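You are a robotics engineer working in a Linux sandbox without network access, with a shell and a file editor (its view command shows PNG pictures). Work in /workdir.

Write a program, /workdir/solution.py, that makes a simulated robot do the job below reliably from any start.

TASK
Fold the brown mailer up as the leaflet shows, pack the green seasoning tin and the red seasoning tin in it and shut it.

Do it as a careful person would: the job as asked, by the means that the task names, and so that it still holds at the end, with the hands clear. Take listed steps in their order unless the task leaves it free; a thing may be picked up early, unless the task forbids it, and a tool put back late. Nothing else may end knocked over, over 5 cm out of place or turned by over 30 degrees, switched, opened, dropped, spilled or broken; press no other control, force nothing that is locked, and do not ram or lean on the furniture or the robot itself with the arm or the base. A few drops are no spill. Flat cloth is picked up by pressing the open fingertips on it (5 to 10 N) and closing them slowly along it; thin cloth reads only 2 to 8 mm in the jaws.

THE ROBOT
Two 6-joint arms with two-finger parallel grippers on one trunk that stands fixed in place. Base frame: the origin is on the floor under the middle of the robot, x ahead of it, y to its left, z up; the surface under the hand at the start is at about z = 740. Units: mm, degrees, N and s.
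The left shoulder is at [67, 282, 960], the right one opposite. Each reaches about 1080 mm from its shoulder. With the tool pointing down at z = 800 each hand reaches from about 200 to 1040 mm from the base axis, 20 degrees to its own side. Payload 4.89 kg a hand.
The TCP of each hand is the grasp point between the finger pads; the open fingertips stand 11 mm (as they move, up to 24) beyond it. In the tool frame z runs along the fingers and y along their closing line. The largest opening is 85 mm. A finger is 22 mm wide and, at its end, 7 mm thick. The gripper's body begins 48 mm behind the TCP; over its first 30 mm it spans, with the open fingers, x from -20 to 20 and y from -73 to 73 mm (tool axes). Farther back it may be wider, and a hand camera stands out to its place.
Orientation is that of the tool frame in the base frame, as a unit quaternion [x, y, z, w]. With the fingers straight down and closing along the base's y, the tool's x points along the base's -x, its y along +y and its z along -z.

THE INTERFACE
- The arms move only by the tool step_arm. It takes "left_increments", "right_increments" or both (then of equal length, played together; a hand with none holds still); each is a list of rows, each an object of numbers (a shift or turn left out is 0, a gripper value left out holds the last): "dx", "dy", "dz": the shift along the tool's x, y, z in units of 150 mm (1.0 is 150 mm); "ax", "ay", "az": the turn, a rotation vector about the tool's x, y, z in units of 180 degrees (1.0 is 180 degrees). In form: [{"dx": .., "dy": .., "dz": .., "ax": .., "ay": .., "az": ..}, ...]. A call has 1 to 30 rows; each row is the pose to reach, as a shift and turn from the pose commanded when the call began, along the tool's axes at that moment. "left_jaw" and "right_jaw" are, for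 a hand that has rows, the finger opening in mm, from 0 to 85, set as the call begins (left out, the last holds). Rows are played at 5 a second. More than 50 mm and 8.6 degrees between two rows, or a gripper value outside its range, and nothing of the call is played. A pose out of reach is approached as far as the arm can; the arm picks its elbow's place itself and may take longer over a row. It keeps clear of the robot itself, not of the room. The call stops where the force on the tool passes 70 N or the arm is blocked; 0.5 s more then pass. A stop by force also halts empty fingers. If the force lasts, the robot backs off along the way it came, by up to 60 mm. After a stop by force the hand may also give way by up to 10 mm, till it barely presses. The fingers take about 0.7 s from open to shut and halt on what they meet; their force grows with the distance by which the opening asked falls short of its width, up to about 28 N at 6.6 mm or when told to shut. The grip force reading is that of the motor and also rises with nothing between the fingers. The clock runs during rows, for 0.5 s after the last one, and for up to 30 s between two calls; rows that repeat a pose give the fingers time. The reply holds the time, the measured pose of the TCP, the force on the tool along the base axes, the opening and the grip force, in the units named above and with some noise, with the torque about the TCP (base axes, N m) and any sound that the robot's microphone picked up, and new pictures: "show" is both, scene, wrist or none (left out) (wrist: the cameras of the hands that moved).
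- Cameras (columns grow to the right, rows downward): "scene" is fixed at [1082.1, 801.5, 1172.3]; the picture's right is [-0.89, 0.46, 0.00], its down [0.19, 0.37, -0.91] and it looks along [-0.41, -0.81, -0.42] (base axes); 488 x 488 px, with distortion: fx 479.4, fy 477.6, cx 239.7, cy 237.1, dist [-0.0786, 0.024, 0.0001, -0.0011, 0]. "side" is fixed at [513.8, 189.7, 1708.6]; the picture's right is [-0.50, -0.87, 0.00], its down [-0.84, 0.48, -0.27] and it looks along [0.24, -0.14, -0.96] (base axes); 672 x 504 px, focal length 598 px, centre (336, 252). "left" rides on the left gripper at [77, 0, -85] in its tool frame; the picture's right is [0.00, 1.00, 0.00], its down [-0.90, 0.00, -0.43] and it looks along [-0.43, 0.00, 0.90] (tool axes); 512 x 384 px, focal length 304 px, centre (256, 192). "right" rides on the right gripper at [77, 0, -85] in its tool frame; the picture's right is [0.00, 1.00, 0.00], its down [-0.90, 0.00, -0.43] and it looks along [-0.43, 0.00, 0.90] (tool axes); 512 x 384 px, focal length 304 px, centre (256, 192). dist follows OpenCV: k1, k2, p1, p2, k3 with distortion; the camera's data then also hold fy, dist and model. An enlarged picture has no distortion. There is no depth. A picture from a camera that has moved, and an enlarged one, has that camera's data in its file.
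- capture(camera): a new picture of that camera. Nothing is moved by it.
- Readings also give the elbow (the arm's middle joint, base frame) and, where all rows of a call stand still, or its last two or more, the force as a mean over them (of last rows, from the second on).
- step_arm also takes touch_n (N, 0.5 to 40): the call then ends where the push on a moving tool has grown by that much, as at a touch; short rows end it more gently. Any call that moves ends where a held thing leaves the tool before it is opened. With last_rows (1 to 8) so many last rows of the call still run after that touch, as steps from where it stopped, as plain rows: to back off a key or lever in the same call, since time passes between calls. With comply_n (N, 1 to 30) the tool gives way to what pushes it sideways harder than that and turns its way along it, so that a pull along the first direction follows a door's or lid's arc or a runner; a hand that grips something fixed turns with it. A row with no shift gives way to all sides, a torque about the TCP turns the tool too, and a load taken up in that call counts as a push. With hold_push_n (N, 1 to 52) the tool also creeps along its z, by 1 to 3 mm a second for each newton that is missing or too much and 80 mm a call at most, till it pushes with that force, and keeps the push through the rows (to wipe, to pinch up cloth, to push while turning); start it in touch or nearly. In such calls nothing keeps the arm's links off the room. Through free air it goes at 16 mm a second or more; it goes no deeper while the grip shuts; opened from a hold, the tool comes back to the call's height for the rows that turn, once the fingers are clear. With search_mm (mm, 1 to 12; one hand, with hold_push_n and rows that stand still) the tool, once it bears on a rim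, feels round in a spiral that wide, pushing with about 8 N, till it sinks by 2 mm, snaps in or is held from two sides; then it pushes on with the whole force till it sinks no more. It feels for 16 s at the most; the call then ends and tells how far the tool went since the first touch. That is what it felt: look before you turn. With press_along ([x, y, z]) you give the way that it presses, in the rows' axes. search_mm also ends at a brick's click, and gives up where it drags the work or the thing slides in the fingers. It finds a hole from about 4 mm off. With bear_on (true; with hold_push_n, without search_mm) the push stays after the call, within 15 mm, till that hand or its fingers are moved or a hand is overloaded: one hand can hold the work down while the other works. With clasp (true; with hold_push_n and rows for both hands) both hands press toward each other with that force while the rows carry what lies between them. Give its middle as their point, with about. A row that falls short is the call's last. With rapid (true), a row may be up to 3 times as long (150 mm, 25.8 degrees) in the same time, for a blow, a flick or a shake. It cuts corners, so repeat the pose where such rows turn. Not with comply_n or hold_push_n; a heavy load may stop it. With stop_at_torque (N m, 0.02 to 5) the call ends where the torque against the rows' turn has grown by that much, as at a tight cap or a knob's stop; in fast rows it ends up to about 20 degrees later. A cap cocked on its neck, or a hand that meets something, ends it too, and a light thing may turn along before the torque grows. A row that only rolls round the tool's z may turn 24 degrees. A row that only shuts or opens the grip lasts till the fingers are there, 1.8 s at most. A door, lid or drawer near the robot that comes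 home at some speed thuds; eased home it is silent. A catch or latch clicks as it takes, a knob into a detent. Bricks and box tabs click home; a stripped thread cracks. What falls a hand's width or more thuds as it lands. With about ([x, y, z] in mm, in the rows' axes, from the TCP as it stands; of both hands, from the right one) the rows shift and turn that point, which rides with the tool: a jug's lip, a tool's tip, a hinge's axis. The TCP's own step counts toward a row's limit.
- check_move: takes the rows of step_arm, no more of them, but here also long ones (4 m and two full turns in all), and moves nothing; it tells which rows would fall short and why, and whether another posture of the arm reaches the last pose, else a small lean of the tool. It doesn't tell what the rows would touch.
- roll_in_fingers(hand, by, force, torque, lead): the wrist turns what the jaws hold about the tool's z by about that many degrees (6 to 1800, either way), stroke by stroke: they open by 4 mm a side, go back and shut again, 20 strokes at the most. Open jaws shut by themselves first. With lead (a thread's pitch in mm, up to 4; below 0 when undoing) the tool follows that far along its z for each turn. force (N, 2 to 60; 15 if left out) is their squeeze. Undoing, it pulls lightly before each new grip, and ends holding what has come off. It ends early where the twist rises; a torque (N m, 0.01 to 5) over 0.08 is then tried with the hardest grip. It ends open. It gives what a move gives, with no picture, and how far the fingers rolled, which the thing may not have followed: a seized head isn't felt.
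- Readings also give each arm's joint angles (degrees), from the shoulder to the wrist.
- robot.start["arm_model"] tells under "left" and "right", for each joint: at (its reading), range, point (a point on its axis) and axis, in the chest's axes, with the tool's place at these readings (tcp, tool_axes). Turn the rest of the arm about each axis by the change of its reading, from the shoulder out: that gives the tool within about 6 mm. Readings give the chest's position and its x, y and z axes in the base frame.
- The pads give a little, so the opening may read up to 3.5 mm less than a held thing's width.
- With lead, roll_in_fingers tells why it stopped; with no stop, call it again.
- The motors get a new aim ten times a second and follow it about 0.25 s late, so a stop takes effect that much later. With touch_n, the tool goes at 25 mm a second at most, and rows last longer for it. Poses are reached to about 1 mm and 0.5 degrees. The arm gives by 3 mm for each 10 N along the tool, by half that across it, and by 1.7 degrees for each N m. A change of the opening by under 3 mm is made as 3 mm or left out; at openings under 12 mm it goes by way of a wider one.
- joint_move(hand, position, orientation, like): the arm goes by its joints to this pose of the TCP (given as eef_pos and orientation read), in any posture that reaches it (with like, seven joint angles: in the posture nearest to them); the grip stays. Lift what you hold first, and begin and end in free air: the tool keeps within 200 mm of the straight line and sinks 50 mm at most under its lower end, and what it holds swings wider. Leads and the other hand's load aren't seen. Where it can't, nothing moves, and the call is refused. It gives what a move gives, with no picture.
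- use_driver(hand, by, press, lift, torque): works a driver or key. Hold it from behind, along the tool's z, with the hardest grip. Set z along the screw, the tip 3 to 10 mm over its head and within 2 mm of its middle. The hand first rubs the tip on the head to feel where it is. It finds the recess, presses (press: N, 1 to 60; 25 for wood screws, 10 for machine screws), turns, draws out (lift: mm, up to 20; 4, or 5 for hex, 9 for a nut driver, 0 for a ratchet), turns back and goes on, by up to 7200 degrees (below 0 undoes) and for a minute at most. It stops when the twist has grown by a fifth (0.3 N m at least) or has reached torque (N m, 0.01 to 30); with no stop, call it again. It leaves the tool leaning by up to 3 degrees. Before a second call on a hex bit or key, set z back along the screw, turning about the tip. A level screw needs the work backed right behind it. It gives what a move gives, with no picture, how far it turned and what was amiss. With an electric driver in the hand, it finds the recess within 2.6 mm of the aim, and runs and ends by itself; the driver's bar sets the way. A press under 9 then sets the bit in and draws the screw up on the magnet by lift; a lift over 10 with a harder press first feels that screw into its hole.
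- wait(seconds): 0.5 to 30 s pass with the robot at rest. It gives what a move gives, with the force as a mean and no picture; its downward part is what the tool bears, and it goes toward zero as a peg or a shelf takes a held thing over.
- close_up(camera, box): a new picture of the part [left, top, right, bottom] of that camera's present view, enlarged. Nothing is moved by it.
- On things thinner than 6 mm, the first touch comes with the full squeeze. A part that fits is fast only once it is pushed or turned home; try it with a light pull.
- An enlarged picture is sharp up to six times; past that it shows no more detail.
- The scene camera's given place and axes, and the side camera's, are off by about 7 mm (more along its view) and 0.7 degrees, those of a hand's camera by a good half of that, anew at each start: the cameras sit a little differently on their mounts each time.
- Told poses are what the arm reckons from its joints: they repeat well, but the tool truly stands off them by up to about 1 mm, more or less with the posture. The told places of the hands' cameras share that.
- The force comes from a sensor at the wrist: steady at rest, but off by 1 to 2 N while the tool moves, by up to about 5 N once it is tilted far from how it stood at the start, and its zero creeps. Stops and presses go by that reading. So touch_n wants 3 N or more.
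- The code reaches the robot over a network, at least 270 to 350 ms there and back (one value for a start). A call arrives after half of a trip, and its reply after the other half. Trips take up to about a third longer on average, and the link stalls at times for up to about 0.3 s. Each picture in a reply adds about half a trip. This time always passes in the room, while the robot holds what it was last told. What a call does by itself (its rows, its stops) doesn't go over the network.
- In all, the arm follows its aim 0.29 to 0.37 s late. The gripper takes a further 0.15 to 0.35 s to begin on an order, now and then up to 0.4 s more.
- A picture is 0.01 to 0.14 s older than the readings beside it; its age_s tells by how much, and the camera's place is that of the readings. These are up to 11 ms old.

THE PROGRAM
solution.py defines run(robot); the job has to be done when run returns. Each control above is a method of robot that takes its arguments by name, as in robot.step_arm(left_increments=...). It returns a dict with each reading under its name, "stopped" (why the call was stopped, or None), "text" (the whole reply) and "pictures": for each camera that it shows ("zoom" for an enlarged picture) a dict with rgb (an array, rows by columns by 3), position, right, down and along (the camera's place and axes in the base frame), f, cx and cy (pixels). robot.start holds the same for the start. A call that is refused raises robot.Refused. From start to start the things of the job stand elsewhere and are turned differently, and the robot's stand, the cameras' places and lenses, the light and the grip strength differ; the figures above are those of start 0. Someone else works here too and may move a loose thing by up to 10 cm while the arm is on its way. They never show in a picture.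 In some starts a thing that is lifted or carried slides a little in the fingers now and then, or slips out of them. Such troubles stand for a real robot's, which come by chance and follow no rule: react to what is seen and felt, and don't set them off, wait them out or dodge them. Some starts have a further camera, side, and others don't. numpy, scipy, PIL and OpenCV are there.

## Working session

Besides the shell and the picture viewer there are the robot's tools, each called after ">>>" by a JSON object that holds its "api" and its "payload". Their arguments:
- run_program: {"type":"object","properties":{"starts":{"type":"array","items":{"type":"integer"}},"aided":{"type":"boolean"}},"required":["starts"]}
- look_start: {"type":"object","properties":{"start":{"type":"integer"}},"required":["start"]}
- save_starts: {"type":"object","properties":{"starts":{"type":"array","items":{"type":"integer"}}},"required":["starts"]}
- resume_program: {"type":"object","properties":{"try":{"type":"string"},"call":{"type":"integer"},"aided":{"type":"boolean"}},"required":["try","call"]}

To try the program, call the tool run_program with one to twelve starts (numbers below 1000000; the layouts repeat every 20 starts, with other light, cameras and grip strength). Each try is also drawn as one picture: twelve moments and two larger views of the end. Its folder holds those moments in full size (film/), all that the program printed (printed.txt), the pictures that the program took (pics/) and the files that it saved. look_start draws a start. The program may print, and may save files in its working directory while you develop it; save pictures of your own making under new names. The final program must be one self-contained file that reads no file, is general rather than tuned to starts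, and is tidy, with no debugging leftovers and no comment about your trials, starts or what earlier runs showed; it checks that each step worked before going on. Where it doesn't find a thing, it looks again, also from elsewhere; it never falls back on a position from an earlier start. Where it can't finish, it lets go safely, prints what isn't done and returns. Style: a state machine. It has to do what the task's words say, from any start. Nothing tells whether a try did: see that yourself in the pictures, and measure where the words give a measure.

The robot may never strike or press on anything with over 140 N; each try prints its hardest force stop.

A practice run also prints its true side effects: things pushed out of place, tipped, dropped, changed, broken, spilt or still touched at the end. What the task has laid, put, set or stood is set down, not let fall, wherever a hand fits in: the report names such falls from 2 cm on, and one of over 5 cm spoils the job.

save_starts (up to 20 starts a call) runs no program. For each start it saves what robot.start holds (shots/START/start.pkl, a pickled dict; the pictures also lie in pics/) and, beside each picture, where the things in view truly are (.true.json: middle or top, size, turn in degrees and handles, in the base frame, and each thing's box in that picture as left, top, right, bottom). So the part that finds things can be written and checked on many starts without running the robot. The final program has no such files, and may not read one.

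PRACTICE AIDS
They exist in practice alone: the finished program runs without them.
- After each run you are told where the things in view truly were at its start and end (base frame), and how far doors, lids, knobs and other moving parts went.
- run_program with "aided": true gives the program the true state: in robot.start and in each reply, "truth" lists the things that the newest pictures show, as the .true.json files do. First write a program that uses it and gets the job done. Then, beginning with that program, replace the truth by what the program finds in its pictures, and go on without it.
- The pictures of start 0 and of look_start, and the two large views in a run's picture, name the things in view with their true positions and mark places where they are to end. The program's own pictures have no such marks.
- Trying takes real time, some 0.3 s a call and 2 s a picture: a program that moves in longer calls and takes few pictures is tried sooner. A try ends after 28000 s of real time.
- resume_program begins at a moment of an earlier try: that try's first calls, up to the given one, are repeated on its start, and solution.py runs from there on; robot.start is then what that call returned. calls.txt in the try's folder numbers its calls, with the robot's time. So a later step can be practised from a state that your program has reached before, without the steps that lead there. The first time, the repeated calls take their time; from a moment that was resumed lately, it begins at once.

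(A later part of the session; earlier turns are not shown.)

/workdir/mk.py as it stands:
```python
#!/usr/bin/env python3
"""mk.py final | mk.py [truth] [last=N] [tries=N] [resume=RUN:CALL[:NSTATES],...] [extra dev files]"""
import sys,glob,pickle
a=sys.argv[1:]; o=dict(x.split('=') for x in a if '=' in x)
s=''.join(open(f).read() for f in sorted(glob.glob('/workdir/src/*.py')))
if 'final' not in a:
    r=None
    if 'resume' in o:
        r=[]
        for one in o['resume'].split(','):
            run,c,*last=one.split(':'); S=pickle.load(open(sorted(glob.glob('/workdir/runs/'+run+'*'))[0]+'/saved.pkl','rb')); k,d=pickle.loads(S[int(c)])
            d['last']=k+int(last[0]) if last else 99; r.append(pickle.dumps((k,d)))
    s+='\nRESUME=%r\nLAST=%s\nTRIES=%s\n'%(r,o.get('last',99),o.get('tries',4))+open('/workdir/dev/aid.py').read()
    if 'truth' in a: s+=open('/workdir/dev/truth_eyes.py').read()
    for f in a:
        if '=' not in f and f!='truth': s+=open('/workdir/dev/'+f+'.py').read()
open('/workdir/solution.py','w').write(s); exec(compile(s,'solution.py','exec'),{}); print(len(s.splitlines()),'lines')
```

View /workdir/tmp/m.png

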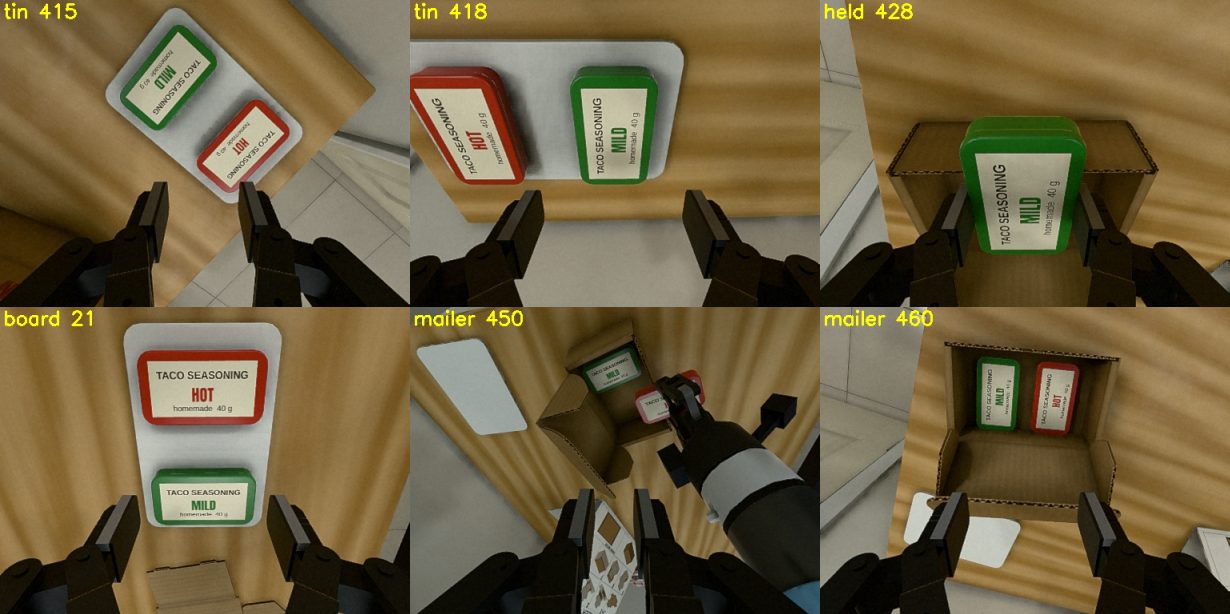

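```bash
cd /workdir && wc -l src/* dev/* mk.py
```

```text
   128 src/a_geom.py
   307 src/b_arm.py
    84 src/c_mailer.py
   182 src/d_eyes.py
   228 src/d_fit.py
   171 src/e_ways.py
   228 src/f_plan.py
   139 src/g_look.py
   561 src/h_job.py
    90 dev/a_geom.py
    69 dev/aid.py
    56 dev/b_arm.py
    47 dev/c_mailer.py
    49 dev/col.py
     8 dev/e1.py
    20 dev/e10.py
    17 dev/e11.py
    24 dev/e12.py
    10 dev/e13.py
    16 dev/e14.py
     8 dev/e15.py
     9 dev/e16.py
    17 dev/e17.py
    15 dev/e18.py
     6 dev/e19.py
    32 dev/e2.py
     8 dev/e20.py
     6 dev/e21.py
    11 dev/e22.py
    11 dev/e23.py
    19 dev/e24.py
     7 dev/e25.py
     4 dev/e26.py
     5 dev/e27.py
     3 dev/e28.py
     3 dev/e29.py
    31 dev/e3.py
     5 dev/e30.py
     8 dev/e31.py
     7 dev/e32.py
     5 dev/e33.py
     9 dev/e34.py
     8 dev/e35.py
    10 dev/e36.py
     2 dev/e37.py
     8 dev/e38.py
    10 dev/e39.py
    28 dev/e4.py
     5 dev/e40.py
     5 dev/e41.py
     4 dev/e42.py
     6 dev/e43.py
    11 dev/e44.py
    40 dev/e5.py
    21 dev/e6.py
    36 dev/e7.py
    14 dev/e8.py
    17 dev/e9.py
    12 dev/exp.py
    72 dev/lib0.py
     5 dev/off.py
   137 dev/p1.py
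   138 dev/p2.py
    29 dev/p3.py
    41 dev/p4.py
    33 dev/p5.py
    13 dev/s1.py
    22 dev/trace.py
    23 dev/truth_eyes.py
    70 dev/x_bot.py
    17 mk.py
  3500 total
```

```bash
cd /workdir && cat src/g_look.py
```

```text
# ---------------------------------------------------------------- looking

class Eyes:
    """Takes pictures with the hands' cameras and finds the things in them."""

    def __init__(self, rig):
        self.rig = rig
        self.mounts, self.grey = {}, {}
        self.figure = MailerFigure()
        self.fixes, self.doubt = np.zeros((2, 6)), np.tile(np.repeat((4.0, 0.45), 3), 2)
        for hand in HANDS:
            picture = Picture(hand, rig.readings["pictures"][hand], rig.pose(hand), [])
            self.mounts[hand] = inverse(picture.tcp) @ picture.told
            self.grey[hand] = np.zeros(3)
            self.lens = picture.f, picture.centre

    def capture(self, hand):
        data = self.rig.call("capture", camera=hand)["pictures"][hand]
        picture = Picture(hand, data, self.rig.pose(hand), [self.rig.balls(arm) for arm in HANDS])
        picture.balance(self.grey[hand])
        picture.camera = picture.told @ nudge(self.fixes[HANDS.index(hand)])
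        return picture

    def survey(self, views, blocks):
        """Pictures from high up, in directions (heading towards the hand's own side, tilt)."""
        pictures = []
        for hand in HANDS:
            self.rig.go_by(hand, max(1120 - self.rig.aim[hand][2, 3], 2) * Z)
        for hand in HANDS:
            side, own = self.rig.arms[hand].side, []
            for heading, tilt in views:
                ahead = vec(cos(heading), side * sin(heading), 0)
                pose = tool(vec(440, 310 * side, 1250) + 60 * ahead, ahead * sin(tilt) - Z * cos(tilt), -ahead, 85)
                self.rig.fly(hand, pose, blocks, jaw=85)
                own.append(self.capture(hand))
            cast = neutral(own)
            self.grey[hand] = self.grey[hand] + cast
            for picture in own:
                picture.balance(cast)
            pictures += own
        return pictures

    def viewpoint(self, hand, points, wish, blocks, others):
        """A pose from which a hand's camera sees most of some points, best from the direction `wish`, and its merit."""
        rig, mount = self.rig, self.mounts[hand]
        middle, poses = (points.min(0) + points.max(0)) / 2, []
        tilts = (-75, -60, -45, -28, -12, 0, 11, 22)
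        for bearing, tilt, far in itertools.product(range(0, 360, 20), tilts, (250, 320, 390, 460)):
            aside = vec(cos(bearing), sin(bearing), 0)
            pose = tool((0, 0, 0), -aside * sin(tilt) - Z * cos(tilt), aside)
            poses.append(shift(middle - place(pose @ mount, far * unit((0, -0.17, 1)))) @ pose)
        poses = np.array(poses)
        joints, room = rig.arms[hand].solve(poses)
        good = (room > 12) & (rig.clearance(hand, joints, rig.opening(hand), blocks, others) > 30)
        if not good.any():
            return None, -np.inf
        poses, joints = poses[good], joints[good]
        cameras = poses @ mount
        local = place(inverse(cameras), points)
        pixels = local[..., :2] / np.maximum(local[..., 2:], 1) * self.lens[0]
        seen = (abs(pixels) < self.lens[1] - 22).all(2)
        own = hand_balls(rig.opening(hand))[:12]
        for centres, radii in ((place(inverse(mount), own[:, :3])[None], own[:, 3]),
                               (place(inverse(cameras), others[0]), others[1])):
            rays = local / np.linalg.norm(local, axis=2, keepdims=True)
            ahead = rays @ np.swapaxes(centres, 1, 2)
            seen &= ~((ahead > 0) & ((centres ** 2).sum(2)[:, None] - ahead ** 2 < radii ** 2)).any(2)
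        away = cameras[:, :3, 3] - middle
        far = np.linalg.norm(away, axis=1)
        merit = (seen.mean(1) - 0.5 * np.linalg.norm(away / far[:, None] - unit(wish), axis=1) - far / 900
                 - abs(joints - rig.joints(hand)).max(1) / 1200)
        return poses[merit.argmax()], merit.max()

    def look(self, hands, points, wish, blocks, coming=None):
        """Take a picture of some points with the hand that gets the best view.

        `coming` holds the balls of the other arm at the poses that it is about to take.
        """
        rig, views = self.rig, []
        for hand in hands:
            idle = other(hand)
            others = coming or rig.balls_at(idle, rig.aim[idle] if idle in rig.busy else rig.resting[idle])
            views.append((*self.viewpoint(hand, points, wish, blocks, others), hand))
        pose, _, hand = max(views, key=lambda view: view[1])
        if pose is None:
            raise Trouble("no hand gets a view of the work")
        rig.transfer(hand, pose, blocks)
        return self.capture(hand)

    def layout(self):
        """The table, the leaflet, the blank and the board. More pictures are taken until all are found."""
        pictures, blocks, missing = [], [], None
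        for views in (((60, 15), (0, 22), (-55, 10)), ((-100, 0), (-25, 18), (30, 20), (100, 0))):
            pictures += self.survey(views, blocks)
            corner, sure = seek_table(Chart(pictures, TABLE, (650, 100), 900, 8))
            table = lying(corner)
            chart = Chart(pictures, TABLE + CARD, (650, 100), 950, 5, table)
            (leaflet, clear), (blank, plain) = seek_leaflet(chart, table), seek_blank(chart)
            board, white = seek_board(Chart(pictures, TABLE + BOARD[2], (650, 100), 750, 5, table))
            scores = {"table": sure / 0.85, "leaflet": clear / 1.3, "blank": plain / 0.58, "board": white / 0.6}
            missing = [name for name, score in scores.items() if score < 1]
            if not missing:
                return table, lying(leaflet), blank, board
        raise Trouble("not found: " + ", ".join(missing))


    def mailer_fit(self, pictures, box, folds, loose=(), firm=()):
        names = self.figure.NAMES[1:]
        spreads = [15 if name in loose else 0.4 if name in firm or name not in folds else 2.5 for name in names]
        sights = [Sight(picture, np.log(cv2.GaussianBlur(picture.rgb, (0, 0), 0.7) + 20), 0.004) for picture in pictures]
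        return Fit(sights, self.figure, box, [folds.get(name, 0.0) for name in names],
                   np.r_[8, 8, 0, 0, 0, 3, self.doubt, spreads])

    def mailer(self, picture, box, folds, outcomes=(), firm=()):
        """The mailer's pose and folds. The folds may have changed to one of some outcomes, likely to the first."""
        names = self.figure.NAMES[1:]
        loose = [name for name in names if any(name in outcome for outcome in outcomes)]
        outcomes = [{**folds, **outcome} for outcome in (*outcomes, {})]
        joints = np.array([[outcome.get(name, 0.0) for name in names] for outcome in outcomes])
        fit = self.mailer_fit([picture], box, outcomes[0], loose, firm)
        pose = fit.locate(130, 39)[:18]
        values = max((fit.settle(np.r_[pose, angles], (3, 2, 2)) for angles in joints), key=fit.merit)
        for index in map(names.index, loose):
            angles = np.arange(joints[:, index].min() - 24, joints[:, index].max() + 25, 2)
            values = fit.sweep(values, 18 + index, angles)
        values = fit.settle(values, (2, 1.5, 1.2, 1.2))
        self.last = fit, values
        return fit.pose(values), {**folds, **{name: values[18 + names.index(name)] for name in loose}}

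    def calibrate(self, pictures, box):
        """Find how the cameras sit on their mounts from pictures of the flat blank. Returns the blank's pose."""
        fit = self.mailer_fit(pictures, box, {})
        fit.spreads[18:] = 0
        values = fit.settle(fit.expected, (6, 5, 4, 3, 2, 1.5, 1.2, 1.2))
        self.last = fit, values
        self.fixes += values[6:18].reshape(2, 6)
        self.doubt = np.tile(np.repeat((0.6, 0.08), 3), 2)
        return fit.pose(values)
```

```bash
cd /workdir && cat src/d_fit.py
```

```text
# ---------------------------------------------------------------- fitting a thing's edges to pictures

class Sight:
    """The sharp lines of an image, sorted by their direction. Soft ones, like the wood's grain, are left out."""

    TURNS = 12

    def __init__(self, picture, image, grain):
        self.picture = picture
        image = image.reshape(image.shape[:2] + (-1,)).astype(np.float32)
        fine = image - cv2.GaussianBlur(image, (0, 0), 3).reshape(image.shape)
        down, right = np.gradient(fine, axis=(0, 1))
        ys, xs = np.mgrid[-7:8, -7:8]
        self.lines = np.zeros((self.TURNS,) + image.shape[:2], np.float32)
        for index, angle in enumerate(np.arange(self.TURNS) * 180 / self.TURNS):
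            across, along = xs * cos(angle) + ys * sin(angle), ys * cos(angle) - xs * sin(angle)
            streak = np.exp(-along ** 2 / 20 - across ** 2).astype(np.float32)
            slope = (right * cos(angle) + down * sin(angle)).astype(np.float32)
            steady = cv2.filter2D(slope, -1, streak / streak.sum()).reshape(image.shape)
            energy = (steady ** 2).sum(2) + 0.3 * cv2.filter2D((slope ** 2).sum(2), -1, streak / streak.sum())
            energy = cv2.GaussianBlur(energy, (0, 0), 1.0)
            level = np.log(energy + max(grain ** 2, 1.5 * np.median(energy[picture.open])))
            self.lines[index] = np.tanh(np.maximum(level - cv2.GaussianBlur(level, (0, 0), 4), 0) / 0.7) * picture.open

    def turns(self, normals):
        return np.round(np.arctan2(normals[:, 1], normals[:, 0]) / np.pi * self.TURNS).astype(int) % self.TURNS

    def read(self, turns, pixels):
        """The strength of the lines at pixels (n x any x 2) that run in the n directions."""
        places = [np.broadcast_to(turns[:, None], pixels.shape[:2]), pixels[..., 1] - 0.5, pixels[..., 0] - 0.5]
        return ndimage.map_coordinates(self.lines, places, order=1)


def along_outline(corners, spacing):
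    """Points on an outline, and the directions out of it there."""
    corners = np.c_[corners, np.zeros(len(corners))]
    winding = np.sign(np.cross(corners, np.roll(corners, -1, 0))[:, 2].sum())
    points, outs = [], []
    for a, b in zip(corners, np.roll(corners, -1, 0)):
        count = round(np.linalg.norm(b - a) / spacing)
        points += [a + (b - a) * (k + 0.5) / count for k in range(count)]
        outs += [np.cross(unit(b - a), Z) * winding for _ in range(count)]
    return np.array(points).reshape(-1, 3), np.array(outs).reshape(-1, 3)


class MailerFigure:
    """The mailer's cut edges, creases and slots. Its parts are the panels, and its joints are their creases."""

    NAMES = list(PANELS)

    def __init__(self):
        self.labels = np.full((1200, 1200), -1, np.int32)
        for index, name in enumerate(self.NAMES):
            cv2.fillPoly(self.labels, [np.round((np.array(PANELS[name][3]) + 300) * 2).astype(np.int32)], index)
        self.parents = np.array([self.NAMES.index(PANELS[name][0] or name) for name in self.NAMES])
        rows = []
        for index, name in enumerate(self.NAMES):
            points, outs = along_outline(PANELS[name][3], 6)
            for point, out, beyond in zip(points, outs, self.label(points + outs)):
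                if beyond < 0 or self.parents[beyond] != index:
                    rows.append((index, point + CARD / 2 * Z, out, index and beyond == self.parents[index]))
        rows += [(0, vec(86 * a, y * b, 1.2 * CARD), X, False) for a in SIDES for b in SIDES for y in (20, 25, 31, 36)]
        self.part, self.points, self.outs, self.crease = (np.array(column) for column in zip(*rows))
        self.crease = self.crease.astype(bool)

    def label(self, points):
        cells = np.clip((points[..., :2] + 300) * 2 + 0.5, 0, 1199).astype(int)
        return self.labels[cells[..., 1], cells[..., 0]]

    def parts(self, joints):
        return np.array(list(panel_poses(dict(zip(self.NAMES[1:], joints))).values()))

    def edges(self, parts, eye):
        """What an eye sees: the part of each point, its flat place, the edge's direction and its weight."""
        own, parent = parts[self.part], parts[self.parents[self.part]]
        points = (own[:, :3, :3] @ self.points[..., None])[..., 0] + own[:, :3, 3]
        view = ((eye - points)[:, None] @ own[:, :3, :3])[:, 0]
        beside = (parent[:, None, :3, 2] @ own[:, :3, :3])[:, 0]
        hollow = (view[:, 2] > 0) & ((view * beside).sum(1) > 0)
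        corner = (Z + beside) / np.maximum(1 + beside[:, 2:], 0.8) * np.where(hollow, 1.0, -0.85)[:, None]
        face = np.outer(np.sign(view[:, 2]) * ((view * self.outs).sum(1) < 0), Z)
        flat = self.points + CARD / 2 * np.where(self.crease[:, None], corner, face)
        weights = np.where(self.crease, (beside[:, 2] < 0.8) * np.where(hollow, 0.4, 0.8), 1.0)
        backs = inverse(parts)
        ends, starts = place(backs, points), place(backs, eye[None])
        part = (CARD / 2 - starts[..., 2]) / (ends[..., 2] - starts[..., 2] + 1e-9)
        indices = np.arange(len(parts))[:, None]
        hit = (self.label(starts + (ends - starts) * np.clip(part, 0, 1)[..., None]) == indices) & (part > 0)
        hit &= (part < 1 - 1.5 / np.linalg.norm(view, axis=1)) & (indices != self.part)
        seen = (weights > 0) & ~hit.any(0)
        return self.part[seen], flat[seen], np.cross(Z, self.outs)[seen], weights[seen]


class Slab:
    """The outline of a flat rigid thing, as it stands out from what is around it, and maybe a label on its top."""

    def __init__(self, size, radius, label=None):
        self.height = size[2]
        self.points, self.outs = along_outline(rounded(*size[:2], radius), 4)
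        self.label = along_outline(rounded(*label, 0.1), 4) if label else (np.zeros((0, 3)), np.zeros((0, 3)))

    def parts(self, joints):
        return np.eye(4)[None]

    def edges(self, parts, eye):
        far = ((eye - self.points) * self.outs).sum(1) < 0
        points = np.vstack([self.points + np.outer(far * self.height, Z), self.label[0] + self.height * Z])
        outs = np.vstack([self.outs, self.label[1]])
        return np.zeros(len(points), int), points, np.cross(Z, outs), np.ones(len(points))


def nudge(values):
    """The pose of a small shift and turn."""
    pose = shift(values[:3])
    pose[:3, :3] = Rotation.from_rotvec(np.radians(values[3:6])).as_matrix()
    return pose


class Fit:
    """Lays a figure over the lines of some sights.

    Its values are six changes of the pose, six of each hand's camera, and the figure's joints. Each is expected
    within its spread of where it began.
    """

    MISS = 0.25

    def __init__(self, sights, figure, pose, joints, spreads):
        self.sights, self.figure, self.base = sights, figure, pose
        self.expected, self.spreads = np.r_[np.zeros(18), joints], np.asarray(spreads, float)

    def pose(self, values):
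        return self.base @ nudge(values)

    def viewer(self, sight, values):
        """The camera, seen from the thing."""
        first = 6 + 6 * HANDS.index(sight.picture.hand)
        return inverse(self.pose(values)) @ sight.picture.camera @ nudge(values[first:first + 6])

    def outline(self, sight, values, parts):
        """The visible edge points, with their pixels, the edges' normals in the picture and their weights."""
        camera = self.viewer(sight, values)
        part, flat, tangents, weights = self.figure.edges(parts, camera[:3, 3])
        both = sight.picture.pixels(place(parts[part], np.stack([flat, flat + tangents], 1)), camera)
        run = both[:, 1] - both[:, 0]
        length = np.linalg.norm(run, axis=1) + 1e-9
        weights = weights * np.minimum(length / np.median(length), 1) if len(part) else weights
        return part, flat, both[:, 0], run[:, ::-1] * (1, -1) / length[:, None], weights

    def evidence(self, values):
        """For each part of the figure: how much of its edges is in sight, and how much of that is found."""
        parts = self.figure.parts(values[18:])
        shown, found = np.zeros((2, len(parts)))
        for sight in self.sights:
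            part, _, pixels, normals, weights = self.outline(sight, values, parts)
            weights = weights * (sight.picture.sample(sight.picture.open, pixels) > 0.99)
            shown += np.bincount(part, weights, len(parts))
            found += np.bincount(part, weights * sight.read(sight.turns(normals), pixels[:, None])[:, 0], len(parts))
        return shown, found

    def merit(self, values):
        shown, found = self.evidence(values)
        doubt = ((values - self.expected)[6:] / np.maximum(self.spreads[6:], 1e-6)) ** 2
        return found.sum() - self.MISS * shown.sum() - 0.3 * doubt.sum()

    def settle(self, values, widths, rigid=False):
        """Pull the edges onto the lines within ever smaller widths (pixels)."""
        free = np.flatnonzero(self.spreads[:18] if rigid else self.spreads)
        values, offsets = values.copy(), np.arange(-9.0, 10.0)
        for width in widths:
            parts = self.figure.parts(values[18:])
            trials = values + 0.05 * np.eye(len(values))[free]
            shapes = [self.figure.parts(trial[18:]) if index >= 18 else parts for index, trial in zip(free, trials)]
            stiffness = np.diag(self.spreads[free] ** -2.0)
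            pull = stiffness @ (self.expected - values)[free]
            for sight in self.sights:
                part, flat, pixels, normals, weights = self.outline(sight, values, parts)
                window = np.exp(-0.5 * (offsets / width) ** 2)
                near = sight.read(sight.turns(normals), pixels[:, None] + offsets[:, None] * normals[:, None]) ** 2 * window
                weights = weights * near.sum(1) / (near.sum(1) + 0.6) / (3 + width ** 2) / 3
                moved = [sight.picture.pixels(place(shape[part], flat[:, None])[:, 0], self.viewer(sight, trial))
                         for shape, trial in zip(shapes, trials)]
                slopes = ((np.array(moved) - pixels) * normals).sum(2) / 0.05
                stiffness += slopes * weights @ slopes.T
                pull += slopes @ (weights * (near @ offsets) / (near.sum(1) + 1e-6)) * (1 + 1.5 / width ** 2)
            values[free] += np.linalg.solve(stiffness, pull)
        return values

    def sweep(self, values, index, angles):
        """The best of some angles for one joint."""
        trials = np.tile(values, (len(angles), 1))
        trials[:, index] = angles
        return max([values, *trials], key=self.merit)

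    def elsewhere(self, reach, swing, count):
        """The likeliest places of the thing after it has been pushed over the table."""
        sight, parts = self.sights[0], self.figure.parts(self.expected[18:])
        camera = self.viewer(sight, self.expected)
        part, flat, tangents, weights = self.figure.edges(parts, camera[:3, 3])
        pick = slice(None, None, len(part) // 170 + 1)
        pairs, weights = place(parts[part], np.stack([flat, flat + tangents], 1))[pick], weights[pick]
        cell = 7 * np.linalg.norm(camera[:3, 3]) / sight.picture.f
        wide = (ndimage.maximum_filter(sight.lines, (1, 7, 7)) - 1.6 * self.MISS) * sight.picture.open
        steps, yaws = np.arange(-(reach // cell), reach // cell + 1) * cell, np.arange(-swing, swing + 1, 3)
        shifts = np.stack(np.meshgrid(steps, steps, [0], indexing="ij"), -1).reshape(-1, 1, 3)
        scores = []
        for yaw in yaws:
            turned = place(turn(Z, yaw), pairs)
            run = np.diff(sight.picture.pixels(turned, camera), axis=1)[:, 0]
            at = np.clip(sight.picture.pixels(turned[:, 0] + shifts, camera), 0, vec(*wide.shape[:0:-1]) - 1)
            scores.append(wide[sight.turns(run[:, ::-1] * (1, -1)), at[..., 1].astype(int), at[..., 0].astype(int)])
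        scores = np.reshape(np.array(scores) @ weights, (len(yaws), len(steps), len(steps)))
        peaks = np.argwhere(scores == ndimage.maximum_filter(scores, 3))
        peaks = peaks[np.argsort(-scores[tuple(peaks.T)])[:count]]
        return [vec(steps[a], steps[b], 0, 0, 0, yaws[yaw]) for yaw, a, b in peaks]

    def locate(self, reach, swing):
        """Find the thing's pose, its joints being as expected. It is then expected there."""
        found = []
        for pose in [np.zeros(6)] * 2 + self.elsewhere(reach, swing, 5):
            self.expected[:6] = pose
            values = self.settle(self.expected, (4, 3, 2, 1.5) if found else (2, 2, 1.5), rigid=True)
            found.append((self.merit(values) - min(np.linalg.norm(values[:6]) / 3, 4), values))
        values = max(found, key=lambda entry: entry[0])[1]
        self.expected[:6] = values[:6]
        return values
```

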